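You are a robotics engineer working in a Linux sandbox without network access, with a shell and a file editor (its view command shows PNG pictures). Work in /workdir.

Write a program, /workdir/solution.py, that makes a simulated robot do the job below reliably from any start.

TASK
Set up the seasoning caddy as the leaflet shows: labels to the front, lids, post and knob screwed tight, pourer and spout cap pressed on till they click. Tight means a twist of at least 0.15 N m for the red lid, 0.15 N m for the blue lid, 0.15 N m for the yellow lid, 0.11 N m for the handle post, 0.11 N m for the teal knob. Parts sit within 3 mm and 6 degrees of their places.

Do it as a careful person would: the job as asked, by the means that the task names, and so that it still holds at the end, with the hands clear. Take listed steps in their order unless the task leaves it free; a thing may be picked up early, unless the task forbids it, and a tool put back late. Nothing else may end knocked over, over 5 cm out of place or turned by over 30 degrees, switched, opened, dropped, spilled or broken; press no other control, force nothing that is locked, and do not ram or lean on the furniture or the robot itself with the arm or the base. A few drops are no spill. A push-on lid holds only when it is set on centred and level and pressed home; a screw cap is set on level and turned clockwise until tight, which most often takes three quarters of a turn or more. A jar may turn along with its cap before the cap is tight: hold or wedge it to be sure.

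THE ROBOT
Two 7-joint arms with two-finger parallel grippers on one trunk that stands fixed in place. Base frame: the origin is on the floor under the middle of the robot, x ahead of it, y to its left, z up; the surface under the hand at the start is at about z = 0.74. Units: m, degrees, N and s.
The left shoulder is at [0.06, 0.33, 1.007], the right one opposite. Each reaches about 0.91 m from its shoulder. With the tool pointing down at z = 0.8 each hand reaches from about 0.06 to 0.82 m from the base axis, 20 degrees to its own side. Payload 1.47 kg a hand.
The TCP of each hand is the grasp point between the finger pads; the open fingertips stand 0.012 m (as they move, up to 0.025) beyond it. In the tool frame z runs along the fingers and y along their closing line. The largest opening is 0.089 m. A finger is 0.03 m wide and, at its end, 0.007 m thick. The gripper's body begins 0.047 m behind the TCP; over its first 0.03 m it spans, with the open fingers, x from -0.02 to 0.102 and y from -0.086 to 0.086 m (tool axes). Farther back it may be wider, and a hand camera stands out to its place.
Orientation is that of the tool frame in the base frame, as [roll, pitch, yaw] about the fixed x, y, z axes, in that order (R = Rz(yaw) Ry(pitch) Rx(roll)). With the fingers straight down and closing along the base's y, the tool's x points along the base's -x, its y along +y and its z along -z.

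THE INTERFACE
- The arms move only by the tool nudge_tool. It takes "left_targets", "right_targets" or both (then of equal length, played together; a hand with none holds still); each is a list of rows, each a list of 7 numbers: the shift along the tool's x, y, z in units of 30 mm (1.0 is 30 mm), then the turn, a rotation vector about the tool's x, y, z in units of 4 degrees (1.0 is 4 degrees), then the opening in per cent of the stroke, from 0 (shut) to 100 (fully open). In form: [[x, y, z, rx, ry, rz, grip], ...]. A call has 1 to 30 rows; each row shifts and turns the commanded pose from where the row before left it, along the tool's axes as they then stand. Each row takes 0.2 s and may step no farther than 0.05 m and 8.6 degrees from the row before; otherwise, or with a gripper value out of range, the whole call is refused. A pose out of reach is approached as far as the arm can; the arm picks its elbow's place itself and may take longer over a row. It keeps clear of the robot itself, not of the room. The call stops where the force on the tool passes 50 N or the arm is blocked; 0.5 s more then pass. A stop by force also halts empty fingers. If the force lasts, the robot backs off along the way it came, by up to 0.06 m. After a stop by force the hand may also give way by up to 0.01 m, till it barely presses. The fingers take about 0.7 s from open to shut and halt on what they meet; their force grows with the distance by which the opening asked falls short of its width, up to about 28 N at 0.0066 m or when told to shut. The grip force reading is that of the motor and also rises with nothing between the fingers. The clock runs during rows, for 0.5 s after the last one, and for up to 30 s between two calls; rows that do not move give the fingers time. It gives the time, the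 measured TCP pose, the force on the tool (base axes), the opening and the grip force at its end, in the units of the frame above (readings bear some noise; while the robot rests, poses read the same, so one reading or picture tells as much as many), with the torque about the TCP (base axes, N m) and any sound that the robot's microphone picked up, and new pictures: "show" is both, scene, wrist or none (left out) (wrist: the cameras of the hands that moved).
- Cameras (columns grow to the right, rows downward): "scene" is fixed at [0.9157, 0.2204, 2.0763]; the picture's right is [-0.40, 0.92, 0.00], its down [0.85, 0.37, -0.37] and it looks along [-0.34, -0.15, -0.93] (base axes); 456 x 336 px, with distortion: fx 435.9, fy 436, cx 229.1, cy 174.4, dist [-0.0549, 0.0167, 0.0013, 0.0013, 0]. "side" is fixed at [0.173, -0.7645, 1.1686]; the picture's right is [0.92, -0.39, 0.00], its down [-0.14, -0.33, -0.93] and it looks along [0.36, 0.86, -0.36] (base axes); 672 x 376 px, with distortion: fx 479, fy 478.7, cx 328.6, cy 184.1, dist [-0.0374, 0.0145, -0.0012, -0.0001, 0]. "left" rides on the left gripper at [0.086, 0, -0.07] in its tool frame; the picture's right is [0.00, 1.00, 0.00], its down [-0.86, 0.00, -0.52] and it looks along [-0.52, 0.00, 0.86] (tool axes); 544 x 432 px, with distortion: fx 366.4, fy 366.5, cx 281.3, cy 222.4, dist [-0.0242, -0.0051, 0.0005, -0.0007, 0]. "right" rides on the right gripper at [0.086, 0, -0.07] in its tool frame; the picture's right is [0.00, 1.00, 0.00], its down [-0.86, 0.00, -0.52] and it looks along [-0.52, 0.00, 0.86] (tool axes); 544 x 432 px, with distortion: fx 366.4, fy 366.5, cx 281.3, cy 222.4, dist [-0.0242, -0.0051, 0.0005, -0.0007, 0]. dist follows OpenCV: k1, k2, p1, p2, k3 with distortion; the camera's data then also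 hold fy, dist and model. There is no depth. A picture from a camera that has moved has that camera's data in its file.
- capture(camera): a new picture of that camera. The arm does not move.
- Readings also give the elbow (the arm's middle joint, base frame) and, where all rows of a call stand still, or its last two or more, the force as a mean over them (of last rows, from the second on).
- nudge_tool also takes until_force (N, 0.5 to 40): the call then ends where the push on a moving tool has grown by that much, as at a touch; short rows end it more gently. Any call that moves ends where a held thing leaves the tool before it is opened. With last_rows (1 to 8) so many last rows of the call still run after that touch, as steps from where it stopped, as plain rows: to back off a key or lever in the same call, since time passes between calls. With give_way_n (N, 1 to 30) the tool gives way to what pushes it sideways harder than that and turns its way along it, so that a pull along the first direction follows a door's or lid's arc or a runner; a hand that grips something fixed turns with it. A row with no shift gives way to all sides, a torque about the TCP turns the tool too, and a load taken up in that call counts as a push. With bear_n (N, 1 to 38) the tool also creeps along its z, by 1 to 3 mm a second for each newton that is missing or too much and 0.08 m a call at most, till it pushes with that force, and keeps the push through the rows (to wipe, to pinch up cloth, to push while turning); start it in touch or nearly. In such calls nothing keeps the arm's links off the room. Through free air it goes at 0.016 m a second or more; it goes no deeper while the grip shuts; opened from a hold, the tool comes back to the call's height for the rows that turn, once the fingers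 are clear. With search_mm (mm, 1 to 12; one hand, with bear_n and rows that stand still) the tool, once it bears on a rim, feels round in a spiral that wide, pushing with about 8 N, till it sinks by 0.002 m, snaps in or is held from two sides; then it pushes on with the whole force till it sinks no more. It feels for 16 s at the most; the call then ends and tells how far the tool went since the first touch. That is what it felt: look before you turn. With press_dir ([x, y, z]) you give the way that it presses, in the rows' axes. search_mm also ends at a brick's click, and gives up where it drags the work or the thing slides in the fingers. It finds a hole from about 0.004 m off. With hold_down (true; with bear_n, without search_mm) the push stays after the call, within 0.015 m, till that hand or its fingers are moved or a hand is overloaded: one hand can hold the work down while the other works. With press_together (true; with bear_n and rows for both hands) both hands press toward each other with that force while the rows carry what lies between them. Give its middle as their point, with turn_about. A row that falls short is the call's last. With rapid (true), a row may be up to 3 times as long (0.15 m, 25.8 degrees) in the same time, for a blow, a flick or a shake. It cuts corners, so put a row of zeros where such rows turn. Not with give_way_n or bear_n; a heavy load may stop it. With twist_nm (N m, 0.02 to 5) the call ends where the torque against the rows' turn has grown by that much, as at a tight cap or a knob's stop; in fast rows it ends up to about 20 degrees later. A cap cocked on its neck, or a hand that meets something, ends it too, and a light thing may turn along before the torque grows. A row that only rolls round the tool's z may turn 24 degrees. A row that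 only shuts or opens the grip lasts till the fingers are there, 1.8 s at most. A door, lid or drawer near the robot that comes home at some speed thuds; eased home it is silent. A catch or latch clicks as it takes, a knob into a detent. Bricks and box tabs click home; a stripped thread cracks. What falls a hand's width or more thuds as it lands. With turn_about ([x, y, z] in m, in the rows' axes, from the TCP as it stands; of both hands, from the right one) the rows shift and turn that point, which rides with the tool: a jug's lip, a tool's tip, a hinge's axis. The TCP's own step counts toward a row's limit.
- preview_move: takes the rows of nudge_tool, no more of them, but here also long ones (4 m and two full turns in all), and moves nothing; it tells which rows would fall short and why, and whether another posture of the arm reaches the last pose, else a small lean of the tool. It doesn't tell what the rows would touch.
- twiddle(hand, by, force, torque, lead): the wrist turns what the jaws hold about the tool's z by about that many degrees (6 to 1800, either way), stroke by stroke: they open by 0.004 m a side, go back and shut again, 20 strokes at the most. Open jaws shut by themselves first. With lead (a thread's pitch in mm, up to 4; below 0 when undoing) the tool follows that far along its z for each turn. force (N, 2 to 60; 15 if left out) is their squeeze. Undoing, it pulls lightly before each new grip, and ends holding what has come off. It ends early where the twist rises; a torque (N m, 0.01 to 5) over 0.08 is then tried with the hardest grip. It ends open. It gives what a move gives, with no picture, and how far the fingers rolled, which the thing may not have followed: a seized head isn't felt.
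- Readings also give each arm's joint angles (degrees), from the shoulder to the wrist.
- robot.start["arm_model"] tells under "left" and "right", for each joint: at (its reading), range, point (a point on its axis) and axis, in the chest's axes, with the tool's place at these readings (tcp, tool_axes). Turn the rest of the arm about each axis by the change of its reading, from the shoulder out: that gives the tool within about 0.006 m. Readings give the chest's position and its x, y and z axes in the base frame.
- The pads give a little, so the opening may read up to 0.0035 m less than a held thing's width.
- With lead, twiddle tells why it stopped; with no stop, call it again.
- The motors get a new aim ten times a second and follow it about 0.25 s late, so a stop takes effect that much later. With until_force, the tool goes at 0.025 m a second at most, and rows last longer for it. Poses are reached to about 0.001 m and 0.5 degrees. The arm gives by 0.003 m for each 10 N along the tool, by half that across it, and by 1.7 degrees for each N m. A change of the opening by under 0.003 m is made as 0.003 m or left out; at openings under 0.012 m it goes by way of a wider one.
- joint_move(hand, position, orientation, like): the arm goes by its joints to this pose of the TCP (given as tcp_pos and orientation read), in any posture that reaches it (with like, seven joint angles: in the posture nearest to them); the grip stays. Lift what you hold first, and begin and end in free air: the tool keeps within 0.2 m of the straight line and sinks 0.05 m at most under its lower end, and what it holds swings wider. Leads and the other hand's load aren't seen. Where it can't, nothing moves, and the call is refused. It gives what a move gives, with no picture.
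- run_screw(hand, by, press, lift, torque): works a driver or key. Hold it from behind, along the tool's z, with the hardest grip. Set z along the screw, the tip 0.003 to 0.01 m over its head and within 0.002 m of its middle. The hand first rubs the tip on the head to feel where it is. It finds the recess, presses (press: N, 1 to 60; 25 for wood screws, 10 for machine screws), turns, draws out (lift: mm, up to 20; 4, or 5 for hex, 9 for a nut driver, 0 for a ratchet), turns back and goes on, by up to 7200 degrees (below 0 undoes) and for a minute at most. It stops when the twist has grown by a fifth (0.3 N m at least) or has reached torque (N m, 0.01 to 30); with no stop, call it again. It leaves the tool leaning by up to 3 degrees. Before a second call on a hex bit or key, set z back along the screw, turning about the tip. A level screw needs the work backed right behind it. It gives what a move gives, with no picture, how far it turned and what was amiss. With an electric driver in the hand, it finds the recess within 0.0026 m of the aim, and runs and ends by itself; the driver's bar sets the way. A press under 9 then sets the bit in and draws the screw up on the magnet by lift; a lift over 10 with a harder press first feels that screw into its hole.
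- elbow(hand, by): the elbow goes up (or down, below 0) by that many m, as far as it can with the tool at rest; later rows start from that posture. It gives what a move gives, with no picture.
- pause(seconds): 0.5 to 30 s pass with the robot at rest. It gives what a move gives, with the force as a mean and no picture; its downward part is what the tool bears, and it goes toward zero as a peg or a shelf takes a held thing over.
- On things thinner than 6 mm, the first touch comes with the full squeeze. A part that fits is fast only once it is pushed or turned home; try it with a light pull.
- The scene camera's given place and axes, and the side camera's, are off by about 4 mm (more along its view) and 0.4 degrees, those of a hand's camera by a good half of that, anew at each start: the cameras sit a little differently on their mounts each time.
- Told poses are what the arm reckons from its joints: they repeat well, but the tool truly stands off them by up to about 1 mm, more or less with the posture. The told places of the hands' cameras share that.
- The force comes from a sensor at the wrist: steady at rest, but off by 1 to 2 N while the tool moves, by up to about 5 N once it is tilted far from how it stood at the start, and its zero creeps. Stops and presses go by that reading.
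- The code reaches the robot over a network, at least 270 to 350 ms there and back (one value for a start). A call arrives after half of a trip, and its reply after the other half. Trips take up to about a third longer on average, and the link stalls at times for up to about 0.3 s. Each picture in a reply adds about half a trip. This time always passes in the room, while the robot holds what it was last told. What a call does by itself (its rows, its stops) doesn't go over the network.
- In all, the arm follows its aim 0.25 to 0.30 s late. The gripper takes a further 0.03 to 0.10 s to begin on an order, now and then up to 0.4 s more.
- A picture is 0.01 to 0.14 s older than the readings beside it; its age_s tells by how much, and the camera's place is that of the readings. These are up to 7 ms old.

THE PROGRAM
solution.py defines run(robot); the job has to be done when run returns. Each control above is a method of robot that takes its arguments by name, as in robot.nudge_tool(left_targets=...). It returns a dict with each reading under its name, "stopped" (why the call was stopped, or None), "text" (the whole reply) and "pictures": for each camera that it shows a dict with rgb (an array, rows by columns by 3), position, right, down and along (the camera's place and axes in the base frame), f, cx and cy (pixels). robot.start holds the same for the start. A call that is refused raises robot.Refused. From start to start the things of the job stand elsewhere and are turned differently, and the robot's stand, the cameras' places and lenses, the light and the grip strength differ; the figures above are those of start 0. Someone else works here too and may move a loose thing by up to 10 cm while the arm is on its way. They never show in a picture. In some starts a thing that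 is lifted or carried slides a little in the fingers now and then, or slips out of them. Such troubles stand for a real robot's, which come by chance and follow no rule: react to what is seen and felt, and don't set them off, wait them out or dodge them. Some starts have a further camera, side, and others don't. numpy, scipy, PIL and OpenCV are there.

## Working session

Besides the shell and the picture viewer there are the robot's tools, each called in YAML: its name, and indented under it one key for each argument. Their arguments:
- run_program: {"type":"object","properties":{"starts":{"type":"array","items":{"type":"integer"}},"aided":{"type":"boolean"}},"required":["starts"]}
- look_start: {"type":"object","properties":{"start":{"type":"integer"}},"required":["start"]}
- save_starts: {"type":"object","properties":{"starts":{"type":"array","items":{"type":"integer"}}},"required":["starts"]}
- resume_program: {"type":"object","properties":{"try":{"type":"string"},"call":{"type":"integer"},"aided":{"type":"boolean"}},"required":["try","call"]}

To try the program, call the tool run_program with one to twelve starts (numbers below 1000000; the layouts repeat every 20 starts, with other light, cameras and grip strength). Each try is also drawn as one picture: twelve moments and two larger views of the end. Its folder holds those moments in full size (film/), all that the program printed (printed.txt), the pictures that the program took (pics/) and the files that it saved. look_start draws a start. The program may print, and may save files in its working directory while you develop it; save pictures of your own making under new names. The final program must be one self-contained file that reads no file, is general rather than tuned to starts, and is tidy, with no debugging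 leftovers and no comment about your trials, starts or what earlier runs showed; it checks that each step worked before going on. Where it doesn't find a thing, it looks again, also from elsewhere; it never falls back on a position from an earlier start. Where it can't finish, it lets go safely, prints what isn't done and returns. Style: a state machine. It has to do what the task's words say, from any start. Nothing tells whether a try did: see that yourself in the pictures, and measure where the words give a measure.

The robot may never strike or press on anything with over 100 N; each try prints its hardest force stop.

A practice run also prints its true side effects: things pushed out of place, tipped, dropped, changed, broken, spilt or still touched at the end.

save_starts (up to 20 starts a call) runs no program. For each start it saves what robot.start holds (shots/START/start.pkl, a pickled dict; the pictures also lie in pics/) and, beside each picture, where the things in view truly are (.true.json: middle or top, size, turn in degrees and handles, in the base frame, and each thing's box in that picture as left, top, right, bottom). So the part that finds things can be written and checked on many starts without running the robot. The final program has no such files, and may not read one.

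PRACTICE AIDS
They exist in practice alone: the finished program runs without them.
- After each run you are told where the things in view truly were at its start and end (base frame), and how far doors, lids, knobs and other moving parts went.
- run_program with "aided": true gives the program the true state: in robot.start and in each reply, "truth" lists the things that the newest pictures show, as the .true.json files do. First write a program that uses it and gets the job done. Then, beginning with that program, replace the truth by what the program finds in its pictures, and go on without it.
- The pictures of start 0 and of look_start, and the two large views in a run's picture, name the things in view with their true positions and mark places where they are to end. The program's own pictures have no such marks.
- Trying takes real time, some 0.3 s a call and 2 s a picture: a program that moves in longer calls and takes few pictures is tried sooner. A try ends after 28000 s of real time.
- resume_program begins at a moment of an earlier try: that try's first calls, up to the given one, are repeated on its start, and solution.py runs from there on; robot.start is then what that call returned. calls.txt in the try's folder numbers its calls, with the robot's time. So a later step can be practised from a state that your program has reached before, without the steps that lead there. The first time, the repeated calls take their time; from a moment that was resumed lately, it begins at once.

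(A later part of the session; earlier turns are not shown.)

```bash
cd /workdir && cat dev/p5_scene.py dev/p7_body.py
```

```text
# The scores above which a thing counts as seen beyond doubt and as seen, and below which it counts as gone.
CLEAR, SURE, UNSURE = 0.65, 0.28, 0.2
# The gap between the table's edge and the wall, and the height of the block in which the spoon stands.
SKIRTING, SPOON_BLOCK = 0.011, 0.03


def sight(kind, T, views, others, free):
    """Fits a kind to the pictures near a pose. Gives the pose, and how well they bear it out, from 0 to 1."""
    shape = SHAPES[kind]
    T, support = fit(lambda at: outlines(shape, at, views, others), T, free)
    return T, math.sqrt(support * agreement(shape, T, views, others)[0])


def table_round(thing, views, others):
    """The share of the ground round a thing that looks like the table."""
    outline = outward(thing.pose, thing.shape.wire[::7]) * [1, 1, 0] + TABLE * UP
    away = unit((outline - thing.middle) * [1, 1, 0])
    return colour_map("table", np.vstack([outline + 0.015 * away, outline + 0.04 * away]), views, others).mean()


def sightings(kind, leans, views, others, low, high, count):
    """The things of a kind that the pictures may show between two corners, each with a score."""
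    turns = {**dict.fromkeys(POCKETS, (0, 30, 60)), "spoon": (0, 180)}.get(kind, (0,))
    for lean in leans:
        free = on_table(0.007, 3 if kind == "caddy" else 17 * (kind in PERIODS or lean % 180 > 0))
        for likely, T in likely_places(kind, resting(kind, lean), views, others, low, high, count):
            T, score = max((sight(kind, T @ standing([0, 0, 0], yaw), views, others, free)
                            for yaw in (turns if lean == 0 else (0,))), key=lambda found: found[1])
            thing = Thing(kind, T)
            score *= min(1, table_round(thing, views, others) / 0.3)
            if kind in CONTENTS and lean == 0:
                read_mouth(thing, views, others)
                score *= 1.1 * math.exp(-contents_misfit(thing, kind) / 30)
            yield (likely * score ** 2) ** (1 / 3), thing


def read_mouth(shaker, views, others):
    """Notes what tint shows in a shaker's mouth."""
    points = outward(shaker.pose, 0.008 * heading(np.arange(0.0, 360.0, 30.0)) + 0.0858 * UP)
    for view in views:
        weight = view.shows(points, shaker.shape, shaker.pose, others) * unit(view.eye - points)[:, 2] ** 4
        shaker.mouth += np.r_[weight @ sample(view.tint, view.project(points)), weight.sum()]


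def contents_misfit(shaker, kind):
    """How far a shaker is from being of this kind, by what shows in its mouth and by its label's colour."""
    label = shaker.label_hue @ unit(COLOURS[POCKETS[kind][1]][:2])
    return np.sum(((shaker.mouth[:3] / shaker.mouth[3] - CONTENTS[kind]) / [0.03, 0.03, 0.1]) ** 2) - 100 * label


def name_shakers(shakers, kinds):
    """Gives these shakers those of the kinds that suit them best, taken together."""
    names = min(itertools.permutations(kinds, len(shakers)), key=lambda order: sum(
        map(contents_misfit, shakers, order)))
    for shaker, kind in zip(shakers, names):
        shaker.kind, shaker.shape = kind, SHAPES[kind]


def side_of(bottle, number):
    """The middle of where a label would be on one of a bottle's sides, with y into the bottle."""
    return bottle.pose @ standing([0, 0, 0], 90 * number) @ pose([0, -0.0229, 0.043])


def read_label(bottle, views, others):
    """Notes on which of a bottle's sides the two coloured bars of its label show, and in what hue."""
    across, up = np.meshgrid(np.linspace(-0.011, 0.011, 6), np.linspace(-0.016, 0.016, 17))
    shades = np.array([[*unit(COLOURS[colour][:2]), -0.4] for _, colour in POCKETS.values()]).T
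    for number, view in itertools.product(range(4), views):
        side = side_of(bottle, number)
        points = outward(side, np.stack([across, 0 * up, up], -1))
        facing = -unit(inward(side, view.eye))[1]
        if facing > 0.2 and view.shows(points.reshape(-1, 3), bottle.shape, bottle.pose, others).mean() > 0.95:
            tint = sample(view.tint, view.project(points)).mean(axis=1)
            rows = tint @ shades
            bars = np.max(np.minimum(rows[:5].max(axis=0), rows[-5:].max(axis=0)) - rows[5:-5].min(axis=0))
            if bars > max(0.15, bottle.bars.max()):
                bottle.label_hue = max(tint[:, :2], key=np.linalg.norm)
            bottle.bars[number] = max(bottle.bars[number], bars)
            bottle.sights[number] = max(bottle.sights[number], facing)


def label_sides(bottle):
    """The numbers of the sides that may still bear the label, the likeliest first."""
    sides = sorted(range(4), key=lambda side: 0.1 * bottle.sights[side] - bottle.bars[side])
    if bottle.bars[sides[0]] > 0.08 + 2 * bottle.bars[sides[1:]].max():
        return sides[:1]
    return [side for side in sides if bottle.sights[side] < 0.4 or bottle.bars[side] > 0.08] or sides


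def sight_bowl(spoon, view):
    """Fits the D that a standing spoon's bowl shows from straight above. Gives its pose and the fit's support."""
    arc, across = heading(np.linspace(12.0, 168.0, 15)), np.linspace(-0.0115, 0.0115, 10)[:, None] * [1, 0, 0]
    points = np.vstack([arc * [0.0136, 0.0118, 0], across]) + [0, -0.0057, 0.1]
    tangents = np.vstack([unit(np.cross(UP, arc) * [13.6, 11.8, 0]), np.tile([1.0, 0, 0], (len(across), 1))])
    return max((fit(lambda T: [Outline(view, T, points, tangents)], spoon.pose @ standing([0, 0, 0], yaw),
                    on_table(0.006, 17)) for yaw in range(0, 360, 30)), key=lambda found: found[1])


def is_end_for_end(cap, view):
    """Whether a cap's bore, which is darker than the rim round it, shows at the other end than was thought."""
    sees_top = inward(cap.pose, view.eye)[2] > 0
    ring, end = heading(np.arange(0.0, 360.0, 15.0)), cap.shape.high[2] * sees_top * UP
    middle, rim = (np.median(sample(view.image, view.project(outward(cap.pose, radius * ring + end))))
                   for radius in (0.002, 0.0063))
    return (middle < 0.5 * rim) == sees_top


def first_step(places, tint, size, otherwise):
    """The first of these places, one for each row of a map, at which the tint changes all along the row."""
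    change = ndimage.uniform_filter1d(tint[3:] - tint[:-3], 15, axis=1)
    steps = np.median(np.linalg.norm(change, axis=2), axis=1)
    first = np.argmax(steps > size)
    return places[first + steps[first:first + 5].argmax():][1:3].mean() if steps[first] > size else otherwise


class Scene:
    """What is known of the table: its front edge, the wall, the job's things and the relief of all else."""

    CELL = 0.01
    AXES = np.arange(0.1, 0.95, CELL), np.arange(-0.65, 0.75, CELL), TABLE + np.arange(CELL / 2, 0.28, CELL)
    VOXELS = np.stack(np.meshgrid(*AXES, indexing="ij"), -1)

    def __init__(self):
        """Until it has been seen, the wall is taken to be near, and the table full of things as tall as the post."""
        self.front, self.wall = self.AXES[0][0], 0.485
        self.things, self.decoys, self.lost, self.doubts = [], [], [], []
        self.fill(0.16)

    def fill(self, height):
        self.relief = np.full(self.VOXELS.shape[:2], round(height / self.CELL))
        self.carve([])

    def of(self, kind):
        return [thing for thing in self.things if thing.kind == kind]

    def without(self, *things):
        return [thing for thing in self.things + self.decoys if thing not in things]

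    def missing(self):
        wanted = collections.Counter(list(SHAPES) + ["sifter"] * (len(CONTENTS) - 1))
        return list((wanted - collections.Counter(thing.kind for thing in self.things)).elements())

    def move(self, thing, T):
        """Gives a thing a new pose, and takes along what is mounted on it."""
        for rider in self.things:
            if rider.base is thing:
                self.move(rider, T @ np.linalg.solve(thing.pose, rider.pose))
        thing.pose = T

    def lose(self, thing):
        """Notes that a thing isn't where it was. What fails to be it twice in one place is something else."""
        self.lost.append(thing)
        if thing.kind != "caddy":
            self.things.remove(thing)
            known = any(other.kind == thing.kind and other.overlaps(thing) for other in self.doubts)
            (self.decoys if known else self.doubts).append(thing)

    def refit(self, thing, views, shift=0.006):
        """Corrects a thing's place if the views bear it out well enough, and gives their score."""
        degrees = 2 if thing.kind == "caddy" else 12 * (thing.kind in POCKETS or thing.lies)
        T, score = sight(thing.kind, thing.pose, views, self.without(thing), on_table(shift, degrees))
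        if score < CLEAR and thing.base is None:
            far, far_score = sight(thing.kind, thing.pose, views, self.without(thing), on_table(0.016, 1.5 * degrees))
            T, score = (far, far_score) if far_score > score + 0.05 else (T, score)
        if score > SURE:
            self.move(thing, T)
        return score

    def verify(self, views, held=None):
        """Brings the loose things that these views show up to date, and loses those that aren't there."""
        loose = [thing for thing in self.things if thing.base is None and thing is not held]
        for thing in loose:
            shown = agreement(thing.shape, thing.pose, views, self.without(thing))[1]
            score = self.refit(thing, views) if shown > 0.12 else SURE
            if score < UNSURE and shown > 0.2:
                self.lose(thing)
            elif score > SURE and thing.kind in POCKETS:
                read_label(thing, views, self.without(thing))
                read_mouth(thing, views, self.without(thing))
        shakers = [thing for thing in loose if thing.kind in CONTENTS and thing in self.things]
        name_shakers(shakers, [thing.kind for thing in shakers])

    def measure_table(self, views):
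        """Finds the table's front edge, and its left one, along which the wall stands."""
        xs, ys = np.arange(0.15, 0.75, 0.002), np.arange(-0.3, 0.7, 0.002)
        points = np.stack(np.broadcast_arrays(xs[:, None], ys, TABLE), -1)
        total, count = 0.0, 1e-6
        for view in views:
            at, seen = view.plainly_shows(points, [])
            total, count = total + seen[..., None] * view.tint[at], count + seen[..., None]
        top = total / count
        self.front = first_step(xs[xs < 0.45][::-1], top[xs < 0.45][::-1, ys < 0.4], 0.22, self.front)
        left = top[xs > self.front][:, ys > 0.38].swapaxes(0, 1)
        self.wall = first_step(ys[ys > 0.38], left, 0.09, self.wall - SKIRTING) + SKIRTING

    def carve(self, views):
        """Lowers the relief to where these views see the table, or one of the job's things, through it."""
        for view in views:
            standing_there = np.arange(self.VOXELS.shape[2]) < self.relief[..., None]
            points = self.VOXELS[standing_there]
            at, inside = view.pixels(points)
            patches = ndimage.label(cv2.medianBlur(view.likeness("table"), 5) > 0.4)[0]
            table = (patches[at] > 0) & (np.bincount(patches.ravel())[patches[at]] > 0.03 * patches.size)
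            depth = view.depths(self.things)[at]
            standing_there[standing_there] = ~(inside & np.where(
                np.isfinite(depth), np.linalg.norm(points - view.eye, axis=1) < depth, table))
            self.relief = np.cumprod(standing_there, axis=2).sum(axis=2)
        for thing in self.things:
            apart = thing.shape.distance(inward(thing.pose, self.VOXELS[:, :, 0]))
            self.relief[apart < 0.01] = 0
            if thing.kind == "spoon":
                self.relief[apart < 0.05] = np.minimum(self.relief[apart < 0.05], round(SPOON_BLOCK / self.CELL))
        height = self.relief * np.outer(self.AXES[0] > self.front + 0.01, self.AXES[1] < self.wall - 2 * SKIRTING)
        # Small patches are shadows. What else stands out is either low or leans back, as the leaflet does.
        patches = ndimage.label(height, np.ones((3, 3)))[0]
        height[np.bincount(patches.ravel())[patches] < 14] = 0
        for i in range(1, len(height)):
            height[i] = np.minimum(height[i], np.maximum(height[i - 1] + 2, 7))
        empty = np.arange(self.VOXELS.shape[2] + 10) >= height[..., None]
        self.room = (ndimage.distance_transform_edt(empty) - 0.5) * self.CELL

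    def relief_gap(self, points):
        cells = (points - self.VOXELS[0, 0, 0]) / self.CELL
        return ndimage.map_coordinates(self.room, np.moveaxis(cells, -1, 0), order=1, mode="nearest")

    def gap(self, shape, T, others, within, walled=True):
        """The distance from a placed shape to the relief, these things and the wall, or `within` if larger."""
        points = outward(T, shape.wire)
        gap = min(within, self.relief_gap(points).min(), self.wall - points[:, 1].max() if walled else within)
        for thing in others:
            gap = shape.gap(T, thing.shape, thing.pose, gap)
        return gap

    def find(self, views, low=(-1, -1), high=(1, 1), toppled=False):
        """Looks for the missing things between two corners of the table."""
        low, high = np.maximum(low, [self.front - 0.01, -0.5]), np.minimum(high, [0.8, self.wall - 0.02])
        missing, found = self.missing(), []
        shakers = [kind for kind in CONTENTS if kind in missing]
        for needed in (0.4, 0.36, 0.2):
            sought = ["caddy"] if "caddy" in missing and needed == 0.4 else missing
            spare = [kind for kind in shakers if kind in missing]
            pool = [sighting for kind in set(sought) for sighting in sightings(
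                kind, (0, 90) if toppled or kind == "cap" else (0,), views, self.without(), low, high,
                sought.count(kind) + 2)]
            for score, thing in sorted(pool, key=lambda sighting: -sighting[0]):
                wanted = thing.kind if thing.kind in missing or thing.kind not in spare else next(
                    (kind for kind in spare if kind in missing), None)
                if score > needed and wanted in missing and not any(map(thing.overlaps, self.without())):
                    missing.remove(wanted)
                    found.append(thing)
                    self.things.append(thing)
        name_shakers([thing for thing in found if thing.kind in CONTENTS], shakers)

    def follow_caddy(self, caddy, views):
        """Looks for a caddy that has been moved, with all that is on it."""
        others = [thing for thing in self.without(caddy) if thing.base is None]
        near = sightings("caddy", (0,), views, others, caddy.middle[:2] - 0.13, caddy.middle[:2] + 0.13, 3)
        score, seen = max(near, key=lambda sighting: sighting[0], default=(0, None))
        if score > UNSURE:
            self.move(caddy, seen.pose)


class Trouble(Exception):
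    """A move didn't go as it should."""


class Body:
    """The robot's two arms: their latest readings, and the simple things that they do."""

    def __init__(self, robot):
        self.robot, self.state = robot, robot.start
        self.arms = {hand: Arm(robot.start, hand) for hand in HANDS}
        self.grips = {hand: 100 * min(1.0, self.opening(hand) / WIDE) for hand in HANDS}
        self.cameras = {hand: Camera(robot.start["pictures"][hand], self.tool(hand)) for hand in HANDS}
        self.homes = {hand: self.home_joints(hand) for hand in HANDS}
        self.heard = ""

    def home_joints(self, hand):
        q, lean = self.arms[hand].postures(HOMES[hand][:3, 3], HOMES[hand][:3, :3])
        return q[np.argmin(np.abs(lean) + np.abs(q[:, [0, 2, 4]]).sum(axis=1) / 10)]

    def tool(self, hand):
        R = Rotation.from_euler("xyz", self.state[f"{hand}_orientation"], degrees=True).as_matrix()
        return pose(self.state[f"{hand}_tcp_pos"], R)

    def joints(self, hand):
        return np.array(self.state[f"{hand}_joint angles"], float)

    def is_home(self, hand):
        return np.abs(self.tool(hand) - HOMES[hand]).max() < 0.03

    def opening(self, hand):
        return self.state[f"{hand}_opening"]

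    def force(self, hand):
        return np.array(self.state[f"{hand}_ft_force"])

    def twist(self, hand):
        return self.state[f"{hand}_moment"][2]

    def call(self, control, **arguments):
        """Gives why the call was stopped, or an empty text."""
        try:
            self.state = getattr(self.robot, control)(**arguments)
        except self.robot.Refused as refusal:
            raise Trouble(f"{control} was refused: {refusal}") from refusal
        self.heard += "".join(line for line in self.state["text"].splitlines() if line.startswith("heard"))
        return self.state["stopped"] or ""

    def nudge(self, hand, moves, **options):
        """Plays rows of shifts (m) and turns (radians) along the tool's axes. Gives why they were stopped."""
        rows = [[*(move[:3] / 0.03).tolist(), *(np.degrees(move[3:]) / 4).tolist(), self.grips[hand]] for move in moves]
        for first in range(0, len(rows), 30):
            stopped = self.call("nudge_tool", **{f"{hand}_targets": rows[first:first + 30]}, **options)
            if stopped:
                return stopped
        return ""

    def hold_still(self, hand, rows, **options):
        return self.nudge(hand, np.zeros((rows, 6)), **options)

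    def follow(self, hand, poses, **options):
        steps = [np.linalg.solve(a, b) for a, b in zip([self.tool(hand)] + poses, poses)]
        return self.nudge(hand, [np.r_[T[:3, 3], rotvec(T[:3, :3])] for T in steps], **options)

    def glide(self, hand, corners, step=0.02):
        """Goes straight through these tool poses, halting briefly at each, and makes up for a miss at the end."""
        for _ in range(3):
            poses, last = [], self.tool(hand)
            for corner in corners:
                if np.abs(corner - last).max() > 2e-4:
                    poses, last = poses + between(last, corner, step) + [corner], corner
            stopped, corners = self.follow(hand, poses), corners[-1:]
            miss = np.linalg.norm((self.tool(hand) - last)[:3, 3])
            if stopped or miss < 0.0012:
                break
        if stopped or miss > 0.005:
            raise Trouble(stopped or "the hand fell short of its aim")

    def swing(self, hand, q):
        tool = self.arms[hand].tool_at(q)
        angles = Rotation.from_matrix(tool[:3, :3]).as_euler("xyz", degrees=True)
        stopped = self.call("joint_move", hand=hand, position=tool[:3, 3].tolist(), orientation=angles.tolist(),
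                            like=q.tolist())
        if stopped:
            raise Trouble(stopped)

    def lower(self, hand, depth, gently_from=0.0, force=4.0):
        """Goes straight down by `depth`, slowly from some depth on, and tells whether a touch ended it."""
        start = self.tool(hand)
        slow, end = raised(start, -np.clip(gently_from, 0, depth)), raised(start, -depth)
        stopped = self.follow(hand, between(start, slow, 0.005) + between(slow, end, 0.002), until_force=force)
        if stopped and "as much as was asked" not in stopped:
            raise Trouble(stopped)
        return bool(stopped)

    def twiddle(self, hand, degrees, pitch):
        """Turns what is between the fingers by strokes. Tells whether a rising twist ended it."""
        stopped = self.call("twiddle", hand=hand, by=degrees, force=28, torque=0.25, lead=math.copysign(pitch, degrees))
        self.grips[hand] = 100 * min(1.0, self.opening(hand) / WIDE)
        return "twist" in stopped

    def set_opening(self, hand, opening):
        grip = 100 * min(1.0, opening / WIDE)
        if abs(grip - self.grips[hand]) > 0.5 or abs(opening - self.opening(hand)) > 0.003:
            self.grips[hand] = grip
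            self.hold_still(hand, 1)

    def look(self, hand):
        self.hold_still(hand, 1, show="wrist")
        return View(self.state["pictures"][hand], self.tool(hand), self.opening(hand), self.cameras[hand])


class Pilot:
    """Takes one arm at a time, with what its hand holds, along the planner's ways."""

    # Where each camera looks on a tour of the table: x, y, and the hand's yaw and pitch.
    TOURS = {"right": ((0.35, -0.18, 0, 8), (0.62, -0.18, 0, 20), (0.48, -0.22, 90, 15), (0.48, -0.05, -80, 5),
                       (0.26, -0.4, 0, 0)),
             "left": ((0.48, 0.1, -80, 15), (0.5, 0.4, -90, -5), (0.62, 0.27, 0, 20), (0.35, 0.25, 0, 8),
                      (0.45, 0.24, 20, -8), (0.48, 0.33, 80, 25))}

    def __init__(self, body, planner):
        self.body, self.planner = body, planner
        self.loads = dict.fromkeys(HANDS)

    def free_hands(self):
        return [hand for hand in HANDS if not self.loads[hand]]

    def rise(self, hand, by):
        """Goes straight up by that much, or by as much of it as the arm can."""
        for share in (1, 0.7, 0.45, 0.2):
            top = raised(self.body.tool(hand), share * by)
            if self.planner.glides(hand, self.body.joints(hand), [top]) is not None:
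                self.body.glide(hand, [top])
                return

    def set_out(self, hand, q, opening=None):
        """Goes to the top of the way to a posture. Gives the corners down from there, or None if there is no way."""
        body, load = self.body, self.loads[hand]
        route = self.planner.route(hand, body.joints(hand), q, opening or body.opening(hand), load)
        if not route:
            return None
        if q is not body.homes[hand]:
            self.park(other_hand(hand))
        up, halts, down = route
        body.glide(hand, up)
        if opening:
            body.set_opening(hand, opening)
        for halt in halts:
            body.swing(hand, halt)
        return down

    def travel(self, hand, q, opening=None):
        """Goes to a posture, and tells whether there was a way."""
        down = self.set_out(hand, q, opening)
        if down:
            self.body.glide(hand, down)
        if self.loads[hand]:
            thing, hold = self.loads[hand]
            thing.pose = self.body.tool(hand) @ hold
        return bool(down)

    def park(self, hand):
        if not self.body.is_home(hand) and not self.travel(hand, self.body.homes[hand]):
            raise Trouble(f"the {hand} arm has no clear way back")

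    def peek(self, target, eyes):
        """A list with a view of a point from one of these places, empty if no camera gets there."""
        for hand, stance in self.planner.lookouts(self.free_hands(), target, eyes)[:4]:
            if self.travel(hand, stance.q, WIDE):
                return [self.body.look(hand)]
        return []

    def overlook(self, point):
        """Views of the table round a point, from three sides."""
        target = point * [1, 1, 0] + TABLE * UP
        return [view for yaw in (180, 300, 60) for view in self.peek(
            target, [target + 0.35 * unit(UP + 0.3 * heading(yaw + by)) for by in (0, -45, 45)])]

    def tour(self, hand, shift=(0, 0)):
        """Views of a hand's side of the table."""
        views = []
        for x, y, yaw, pitch in self.TOURS[hand]:
            R = pointing_down(yaw, pitch)
            tool = pose([x + shift[0], y + shift[1], TABLE] - R @ (0.42 * unit([-0.364, 0, 1]) + CAMERA_PLACE), R)
            stance = self.planner.stance(hand, tool, WIDE, self.planner.scene.without())
            if stance and self.travel(hand, stance.q, WIDE):
                views.append(self.body.look(hand))
        return views
```

```bash
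cd /workdir && cat dev/p6_plan.py dev/p8_steps.py dev/hook.py dev/vl.py
```

```text
# In mm: a kind's width between the pads, the height at which they meet it, and how far the fingertips go past that.
GRIPS = {**dict.fromkeys(CONTENTS, (45.9, 54, 13)), "cruet": (45.9, 64, 14), "sifter": (34.3, 13, 3),
         **dict.fromkeys(("red lid", "blue lid", "yellow lid"), (43.7, 14, 9)), "pourer": (31.6, 11, 7),
         "cap": (17.7, 13, 9), "post": (24.5, 110, 20), "knob": (42.2, 23, 19), "spoon": (27.5, 100, 10)}
HOMES = {"left": pose([0.3, 0.3, 1.08], pointing_down(0)), "right": pose([0.27, -0.45, 1.08], pointing_down(0))}
GRASP_PITCHES = (0, 10, -10, 20, -20, 30, -30, 45, -45, 60, -60, 90, -90, 135, -135)
WIDE, PLAY = 0.0888, 0.009

Stance = collections.namedtuple("Stance", "cost tool rise q")
Transfer = collections.namedtuple("Transfer", "cost hand opening pick goal")


def other_hand(hand):
    return HANDS[1 - HANDS.index(hand)]


def width_of(kind):
    return GRIPS[kind][0] / 1000


def fingertips(opening):
    """How far the fingertips stand beyond the TCP."""
    return gripper(opening).high[2]


def turns_of(kind):
    """The directions about a thing's axis in which the camera may stand when a hand holds it."""
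    return (90, 270) if kind == "spoon" else range(0, 360, PERIODS.get(kind, 30))


def grasps(kind):
    """The tool poses, in a thing's frame, that hold it from above, each with a cost, the cheapest first."""
    width, height, depth = np.array(GRIPS[kind]) / 1000
    found = []
    for pitch, aside in itertools.product(GRASP_PITCHES, (0, 0.011, -0.011)):
        lean = math.radians(abs(pitch))
        past = max(depth * math.cos(lean) - 0.01 * math.sin(lean), 0.0045) if pitch else depth
        pad = pose([-aside, 0, past - fingertips(width)])
        found.append((abs(pitch) / 12 + 200 * abs(aside), pose(height * UP, pointing_down(0, pitch)) @ pad))
    return sorted(found, key=lambda grasp: grasp[0])


def level_jawed(tools):
    return [tool for tool in tools if abs(tool[2, 1]) < 0.2]


def between(start, end, step, degrees=8.0):
    """Poses along the straight way from one to another, the last included."""
    shift, twist = end[:3, 3] - start[:3, 3], rotvec(end[:3, :3] @ start[:3, :3].T)
    count = max(1, math.ceil(np.linalg.norm(shift) / step), math.ceil(np.degrees(np.linalg.norm(twist)) / degrees))
    return [twisted(start, np.r_[shift, twist] * (i + 1) / count) for i in range(count)]


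class Planner:
    """Finds grasps, postures and ways that keep an arm clear of all that the scene holds."""

    def __init__(self, body, scene):
        self.body, self.arms, self.scene = body, body.arms, scene

    def arm_gaps(self, hand, q):
        """For each posture, how near the arm's links come to the wall, the relief, the things or the other arm."""
        other, radii = other_hand(hand), Arm.BALLS[:, 4]
        balls = self.arms[hand].balls(q)
        gaps = np.minimum(self.scene.wall - balls[..., 1], self.scene.relief_gap(balls))
        if (balls[..., 2] - radii).min() < TABLE + 0.22:
            gaps = np.min([gaps, balls[..., 2] - TABLE] + [
                thing.shape.distance(inward(thing.pose, balls)) for thing in self.scene.things], axis=0)
        idle = self.arms[other].balls(self.body.homes[other][None])[0]
        apart = (np.linalg.norm(balls[:, :, None] - idle, axis=-1) - radii - 0.03).min(axis=2)
        return (np.minimum(gaps, apart) - radii).min(axis=1)

    def hand_gap(self, hand, tool, opening, others, within):
        shape = gripper(opening)
        points = outward(tool, shape.wire)
        pillar = np.linalg.norm((points - self.arms[hand].shoulder)[:, :2], axis=1).min() - 0.085
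        idle = np.linalg.norm(inward(HOMES[other_hand(hand)], points) - [0.02, 0, -0.1], axis=1).min() - 0.16
        table = 3 * (points[:, 2].min() - TABLE)
        return self.scene.gap(shape, tool, others, min(within, pillar, idle, table))

    def glides(self, hand, q, corners):
        """The postures in which the arm follows straight ways through these tool poses, or None if it can't."""
        arm = self.arms[hand]
        poses = [T for ends in zip([arm.tool_at(q)] + corners, corners) for T in between(*ends, 0.02)]
        way = arm.follow(q, poses)
        if way is None or arm.room(way).min() < min(4, arm.room(q).min() - 0.5):
            return None
        gaps, bent = self.arm_gaps(hand, np.vstack([q, way])), way[:, 3].min() > min(34, q[3] - 0.5)
        return way if bent and gaps.min() > min(0.008, gaps[0] - 0.002) else None

    def stance(self, hand, tool, opening, others, rises=(0.0,)):
        """The best way for an arm to take this tool pose and to hover over it by one of the rises, or None."""
        arm = self.arms[hand]
        across = -tool[1, 3] * np.sign(arm.shoulder[1])
        if tool[2, 2] > -0.4 or across > 0.4 or np.linalg.norm(tool[:3, 3] - arm.shoulder) > 0.9:
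            return None
        q, lean = arm.postures(tool[:3, 3], tool[:3, :3])
        gap = self.hand_gap(hand, tool, opening, others, 0.015) if len(q) else 0
        if gap < 0.0025:
            return None
        gaps = self.arm_gaps(hand, q)
        costs = ((lean / 40) ** 2 + np.sum(np.maximum(1 - arm.room(q) / 25, 0) ** 2, axis=1) * 3
                 + np.maximum(1 - gaps / 0.06, 0) ** 2 * 4 + np.maximum(60 - q[:, 3], 0) / 15
                 + np.clip(1 - q[:, 5] / 25, 0, 1.5) * 3 + (np.abs(q[:, [0, 2, 4]]) / 200).sum(axis=1)
                 + (1 - gap / 0.015) ** 2 * 3 + 8 * max(across, 0) + 1e3 * (gaps < 0.01))
        best = costs.argmin()
        for number, rise in enumerate(rises if costs[best] < 1e3 else ()):
            way = self.glides(hand, q[best], [raised(tool, rise)])
            if way is not None and all(self.hand_gap(hand, T, opening, others, 0.003) > 0.002
                                       for T in between(tool, raised(tool, rise), 0.03)):
                return Stance(costs[best] + number, tool, rise, way[-1])
        return None

    def stances(self, hand, tools, opening, others, rises=(0.0,)):
        """Those of the tool poses that an arm can take, the best first."""
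        now = self.body.joints(hand)
        found = filter(None, (self.stance(hand, tool, opening, others, rises) for tool in tools))
        return sorted(found, key=lambda stance: stance.cost + np.abs(stance.q - now).max() / 600)

    def is_clear(self, hand, way, opening, load, margin, swung):
        """Whether the hand and its load keep a margin through these postures. Swung ones also count the wall."""
        others = self.scene.without(load and load[0])
        for q in way:
            tool = self.arms[hand].tool_at(q)
            if self.hand_gap(hand, tool, opening, others, margin) < margin:
                return False
            if load and self.scene.gap(load[0].shape, tool @ load[1], others, margin, swung) < margin:
                return False
        return True

    def escapes(self, hand, q, level, opening, load):
        """Straight ways from a posture up to a level: their cost, their corners and the posture at the end."""
        tool = self.arms[hand].tool_at(q)
        rise = max(level - tool[2, 3], 0)
        back = unit(([0.42, 0.3 * self.arms[hand].shoulder[1], 0] - tool[:3, 3]) * [1, 1, 0])
        found = []
        for cost, upright, away in ((0, 1, 0), (1, 1, 0.12), (2, 0.4, 0.12), (3, 0, 0.12)):
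            corners = [raised(tool, upright * rise), pose(tool[:3, 3] + rise * UP + away * back, tool[:3, :3])]
            way = self.glides(hand, q, corners)
            if way is not None and (not away or self.is_clear(hand, way[1:], opening, load, 0.002, False)):
                found.append((cost, corners, way[-1]))
        return found

    def swing(self, hand, start, end, opening, load):
        """The postures at which to halt on a move by the joints, or None if that move isn't clear."""
        way = np.linspace(start, end, 2 + int(np.max(np.abs(end - start) / [2, 2, 2, 2, 4, 4, 8])))
        gaps = self.arm_gaps(hand, way)
        order = np.argsort(np.arange(len(way)) * 0.618 % 1)
        if gaps.min() < min(0.02, gaps[[0, -1]].min() - 0.003) or not self.is_clear(
                hand, way[order], opening, load, 0.02, True):
            return None
        points, halts, first = self.arms[hand].forward(way)[0], [], 0
        for last in range(2, len(way)):
            part = points[first:last + 1]
            if np.linalg.norm(part - np.linspace(part[0], part[-1], len(part)), axis=1).max() > 0.1 or (
                    part[:, 2].min() < part[[0, -1], 2].min() - 0.025):
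                first = last - 1
                halts.append(way[first])
        return halts + [end]

    def route(self, hand, start, end, opening, load=None):
        """A way between two postures: corners to rise through, postures to swing through, corners to sink through.

        A load is the thing held, with its pose in the tool's frame; it is carried low."""
        heights = self.arms[hand].forward(np.array([start, end]))[0][:, 2]
        lowest = heights.max() if load else TABLE + 0.23
        for level in lowest + np.array([0, 0.025, 0.05, 0.08, 0.12, 0.17, 0.24, -0.03, -0.06]):
            pairs = itertools.product(*(self.escapes(hand, q, level, opening, load) for q in (start, end)))
            for (_, up, first), (_, down, last) in sorted(pairs, key=lambda pair: pair[0][0] + pair[1][0]):
                halts = self.swing(hand, first, last, opening, load)
                if halts:
                    return up, halts, [down[0], self.arms[hand].tool_at(end)]
        return None

    def lookouts(self, hands, target, eyes):
        """Hands and stances, the best first, whose camera sees a point from one of these places."""
        found = []
        for hand, eye in itertools.product(hands, eyes):
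            tools = [aimed(eye, target, yaw) for yaw in range(0, 360, 45)]
            found += [(stance.cost + 4 * (1 + stance.tool[2, 2]) + self.body.is_home(hand), hand, stance)
                      for stance in self.stances(hand, tools, WIDE, self.scene.without())]
        return [entry[1:] for entry in sorted(found, key=lambda entry: entry[0])]

    def picks(self, hand, thing, grasp, turns):
        """The openings and stances, the best first, in which a hand can take a thing with this grasp."""
        top = outward(thing.pose, thing.shape.wire)[:, 2].max()
        tools = level_jawed(thing.pose @ standing([0, 0, 0], yaw) @ grasp for yaw in turns)
        for play in (2 * PLAY, PLAY) if tools else ():
            opening = width_of(thing.kind) + play
            over = top - outward(tools[0], gripper(opening).wire)[:, 2].min()
            stances = self.stances(hand, tools, opening, self.scene.without(thing), (over + 0.03, over + 0.012))
            if stances:
                return [(opening, stance._replace(cost=stance.cost + 1.5 * (play == PLAY))) for stance in stances]
        return []

    def places(self, hand, thing, hold, goal, sunk):
        """The stances, the best first, that set a held thing at its goal, into which it sinks that far."""
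        turns = (0,) if thing.kind in PERIODS else turns_of(thing.kind)
        tools = level_jawed(goal @ standing([0, 0, 0], yaw) @ np.linalg.inv(hold) for yaw in turns)
        return self.stances(hand, tools, width_of(thing.kind) + PLAY, self.scene.without(thing),
                            (sunk + 0.03, sunk + 0.018, sunk + 0.008))

    def transfer(self, thing, goal, sunk, coaxial):
        """The best way to take a thing and set it at its goal in one go, or None."""
        kind, best = thing.kind, None
        groups = [[yaw] for yaw in turns_of(kind)] if kind in PERIODS else [turns_of(kind)]
        for (cost, grasp), hand, turns in itertools.product(grasps(kind)[:1 if coaxial else None], HANDS, groups):
            if best and best.cost < cost + 1:
                break
            for opening, pick in self.picks(hand, thing, grasp, turns)[:1]:
                hold = np.linalg.solve(pick.tool, thing.pose)
                for place in self.places(hand, thing, hold, goal, sunk)[:1]:
                    total = cost + pick.cost + place.cost
                    if (best is None or total < best.cost) and self.route(
                            hand, pick.q, place.q, width_of(kind), (thing, hold)):
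                        best = Transfer(total, hand, opening, pick, goal)
        return best

    def free_spots(self, thing):
        """Places on the table with much room round them, near its middle, the best first."""
        scene, points = self.scene, Scene.VOXELS[::2, ::2, 1].reshape(-1, 3)
        room = np.min([scene.relief_gap(points), points[:, 0] - scene.front, scene.wall - points[:, 1] - 0.05] + [
            other.shape.distance(inward(other.pose, points)) for other in scene.without(thing)], axis=0)
        costs = np.linalg.norm((points[:, :2] - [0.42, 0]) * [1.5, 1], axis=1) - 5 * np.minimum(room, 0.08)
        costs[room < 0.045] = 1
        spots = []
        while len(spots) < 6 and costs.min() < 0.5:
            spots.append(points[costs.argmin()] * [1, 1, 0])
            costs[np.linalg.norm(points[:, :2] - spots[-1][:2], axis=1) < 0.07] = 1
        return spots

    def rests(self, thing, yaw):
        """Poses on free spots in which a thing may be set down: upright or, if it isn't upright now, lying."""
        kind, spots = thing.kind, self.free_spots(thing)
        upright = [(0, by) for by in ((0, 45, 90, 135) if kind in PERIODS else (0,)) if kind != "spoon"]
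        lying = [(90, by) for by in range(0, 360, 45) if kind == "spoon" or tilt_of(thing.pose) > 45]
        for ways in (upright, lying):
            for spot, (lean, by) in itertools.product(spots, ways):
                T = standing(spot, yaw + by) @ resting(kind, lean)
                if self.scene.gap(thing.shape, T, self.scene.without(thing), 0.01) == 0.01:
                    yield T

    def relay(self, thing, goal, sunk, coaxial):
        """A way to set a thing down on a free spot from which it can go to its goal in one go, or None."""
        stood = thing.pose
        for there in self.rests(thing, yaw_of(goal)):
            found = self.transfer(thing, there, 0.0, False)
            thing.pose = there
            onward = found and self.transfer(thing, goal, sunk, coaxial)
            thing.pose = stood
            if onward:
                return found
        return None


class Step:
    """One part's place in the leaflet, under that number. Lengths are given in mm.

    `place` is where it ends on its base; it sinks `sunk` into that, and comes to `rest` that far above its
    place before it is screwed (at that `pitch`, to that `torque` in N m) or pressed on."""

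    def __init__(self, number, kind, base, place, sunk, rest=0.0, pitch=None, torque=None, pressed=False):
        self.number, self.kind, self.base = number, kind, base
        self.pitch, self.torque, self.pressed = pitch, torque, pressed
        self.place, self.sunk, self.rest = pose(np.array(place) / 1000), sunk / 1000, rest / 1000
        self.name = f"{kind} on the {base}"
        self.tries = 0


def leaflet():
    return [*(Step(2, kind, "caddy", (x, 0, 10), 20) for kind, (x, _) in POCKETS.items()),
            *(Step(3, "sifter", shaker, (0, 0, 78), 8) for shaker in CONTENTS),
            *(Step(4, POCKETS[shaker][1] + " lid", shaker, (0, 0, 75), 20, 4.5, 4.0, 0.36) for shaker in CONTENTS),
            Step(5, "pourer", "cruet", (0, 0, 100), 12, 1, pressed=True),
            Step(6, "cap", "pourer", (0, 0, 24), 14, 2, pressed=True),
            Step(7, "post", "caddy", (0, 20, 30), 14, 6, 1.25, 0.3),
            Step(8, "knob", "post", (0, 0, 130), 12, 9, 1.25, 0.3),
            Step(9, "spoon", "caddy", (0, -34, 30), 28)]


import pickle, time as _time, traceback
_SHORT={'bamboo caddy base':'caddy','garlic shaker':'garlic','salt shaker':'salt','pepper shaker':'pepper','oyster sauce cruet':'cruet','sifter top':'sifter','red lid':'red lid','blue lid':'blue lid','yellow lid':'yellow lid','green pourer':'pourer','black spout cap':'cap','handle post':'post','teal knob':'knob','teal spice spoon':'spoon'}
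_LOG=open('log.txt','w',buffering=1);_J=[None];_N=[0];_ST=['']
_real_print=print
def log(*a): _real_print('%4d %6.0f'%(_N[0],_J[0].body.state['time'] if _J[0] else 0),*a,file=_LOG)
def print(*a):
    log('PRINT',*a)
    if not str(a[0]).startswith('Done'): _real_print(*a)
def _snap(J):
    S=J.scene;T=S.things
    return dict(n=_N[0],front=S.front,wall=S.wall,relief=S.relief.astype(np.int8),
      things=[(t.kind,t.pose,T.index(t.base) if t.base else None,t.inspected,t.bars,t.sights,t.label_hue,t.mouth) for t in T],
      todo=[(s.name,s.tries) for s in J.todo],cams={h:(c.mount,c.hue) for h,c in J.body.cameras.items()},grips=dict(J.body.grips))
_call=Body.call
def _c(self,control,**a):
    try: r=_call(self,control,**a)
    finally: _N[0]+=1
    h=a.get('hand') or ('left' if 'left_targets' in a else 'right')
    extra=[l for l in self.state['text'].splitlines() if l.startswith(('heard','fingers rolled'))]
    if control=='joint_move':
        m=np.abs(self.joints(h)-a['like']).max()
        if m>6: extra.append('miss %.0f'%m)
    o={k:v for k,v in a.items() if k in('until_force','bear_n','search_mm','by')}
    if r or extra or o: log('   ',control,o,r[:70],extra,'z %.4f op %.4f F %s Mz %.2f'%(self.tool(h)[2,3],self.opening(h),np.round(self.force(h),0),self.twist(h)))
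    return r
Body.call=_c
_look=Body.look
def _l(self,hand):
    v=_look(self,hand);J=_J[0];T=J.scene.things
    tr=[dict(t,kind=_SHORT.get(t['name'],t['name'])) for t in self.state.get('truth') or []]
    p=dict(v.picture);p['rgb']=cv2.imencode('.png',p['rgb'])[1]
    pickle.dump(dict(n=_N[0],state=_ST[0],hand=hand,picture=p,tool=v.tool,opening=v.opening,truth=tr,part=T.index(J.part) if J.part in T else None,hold=J.hold,snap=_snap(J)),_VIEWS);_VIEWS.flush()
    _J.append(tr);return v
Body.look=_l
_VIEWS=open('views.pkl','wb')
_follow=Body.follow
def _f(self,hand,poses,**o):
    r=_follow(self,hand,poses,**o)
    if poses and not r and np.linalg.norm((self.tool(hand)-poses[-1])[:3,3])>.0012: log('    MISS',np.round((self.tool(hand)-poses[-1])[:3,3]*1e3,1))
    return r
Body.follow=_f
def _err(t):
    c=[x for x in (_J[-1] if len(_J)>1 else []) if x['kind']==t.kind]
    if not c: return ''
    x=min(c,key=lambda x:np.linalg.norm(t.middle-x['centre']))
    return 'err %s tilt %.1f/%.1f dyaw %.1f'%(np.round((t.middle-x['centre'])*1e3,1),tilt_of(t.pose),x['tilt'],wrap(yaw_of(t.pose)-x['yaw'],90 if t.kind in POCKETS else PERIODS.get(t.kind,1e-3)))
_refit=Scene.refit
def _r(self,t,views,shift=.006):
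    p=t.pose;s=_refit(self,t,views,shift);J=_J[0]
    if s<SURE or t is J.part or (J.part and J.part.kind in [x.kind for x in J.todo] and t.kind==J.step.base) or np.abs(t.pose-p)[:3,3].max()>.003: log('    refit',t.kind,'%.2f'%s,'shown %.2f'%agreement(t.shape,t.pose,views,self.without(t))[1],'moved',np.round((t.pose-p)[:2,3]*1e3,1),_err(t))
    return s
Scene.refit=_r
_mh=Job.measure_hold
def _m(self,view):
    r=_mh(self,view);log('    hold off %.1f'%(r*1e3),'x %.1f z %.1f'%tuple(self.hold[[0,2],3]*1e3),_err(self.part));return r
Job.measure_hold=_m
_sight=sight
def sight(kind,T,views,others,free):
    r=_sight(kind,T,views,others,free)
    if _ST[0]=='check' and free[:,2].any(): log('    check',kind,'%.2f'%r[1],np.round((r[0]-T)[:3,3]*1e3,1),_err(Thing(kind,r[0])))
    return r
def _wrap(name):
    f=getattr(Job,name)
    @functools.wraps(f)
    def g(self):
        _ST[0]=name;log(name,self.part.kind if self.part else '',self.hand or '',*(['tilt %.0f yaw %.0f q'%(180-tilt_of(self.stance.tool),yaw_of(self.stance.tool)),self.stance.q.round()] if name in('approach','seat','set_down') else []))
        if name=='choose' and self.part is None:
            pickle.dump(_snap(self),open('snap%03d.pkl'%_N[0],'wb'))
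            if STOP and not any(s.kind==STOP for s in self.todo): return None
        return f(self)
    setattr(Job,name,g)
for _n in 'survey choose search inspect plan come_over approach grasp carry set_down seat screw tighten press check unscrew recover give_up finish'.split():
    if hasattr(Job,_n): _wrap(_n)
def run(robot):
    np.set_printoptions(suppress=True,linewidth=200)
    if SNAP:
        import base64,zlib
        s,start=pickle.loads(zlib.decompress(base64.b64decode(SNAP)));now=robot.start
        class R:
            def __getattr__(_,k): return getattr(robot,k)
        r=R();r.start={**start,**{k:v for k,v in now.items() if k not in('pictures','arm_model')}}
        J=_J[0]=Job(r);S=J.scene;_N[0]=s['n'];S.front,S.wall,S.relief=s['front'],s['wall'],s['relief'].astype(int)
        S.things=[Thing(t[0],t[1]) for t in s['things']]
        for t,x in zip(S.things,s['things']): t.base=None if x[2] is None else S.things[x[2]];t.inspected,t.bars,t.sights,t.label_hue,t.mouth=x[3:]
        S.carve([]);J.todo=[st for n,_ in s['todo'] for st in leaflet() if st.name==n];J.body.grips=s['grips'];J.tours=1
        for h,c in J.body.cameras.items(): c.mount,c.hue=s['cams'][h]
        J.survey=J.choose
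    else:
        J=_J[0]=Job(robot);st={k:v for k,v in robot.start.items() if k not in('pictures','truth')}
        st['pictures']={h:{k:v for k,v in robot.start['pictures'][h].items() if k!='rgb'} for h in HANDS}
        pickle.dump(st,open('start.pkl','wb'))
    try: J.run()
    except Exception: log(traceback.format_exc());_real_print(traceback.format_exc()[-700:])
exec(open('/workdir/dev/lib.py').read())
class Cam: pass
def records(run):
    out=[]
    with open(f'/workdir/runs/{run}/views.pkl','rb') as f:
        while 1:
            try: out.append(pickle.load(f))
            except EOFError: return out
def unpack(r):
    c=Cam();c.mount,c.hue=r['snap']['cams'][r['hand']]
    p=dict(r['picture']);p['rgb']=cv2.imdecode(p['rgb'],1)
    v=View(p,r['tool'],r['opening'],c);s=r['snap'];S=Scene.__new__(Scene);S.decoys,S.lost,S.doubts=[],[],[]
    S.front,S.wall,S.relief=s['front'],s['wall'],s['relief'].astype(int)
    S.things=[Thing(t[0],t[1]) for t in s['things']]
    for t,x in zip(S.things,s['things']): t.base=None if x[2] is None else S.things[x[2]];t.inspected,t.bars,t.sights,t.label_hue,t.mouth=x[3:]
    part=None if r['part'] is None else S.things[r['part']]
    if r['hold'] is not None: part.pose=r['tool']@r['hold']
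    return v,S,part
def rec(run,n): return [r for r in records(run) if r['n']==n][0]
```

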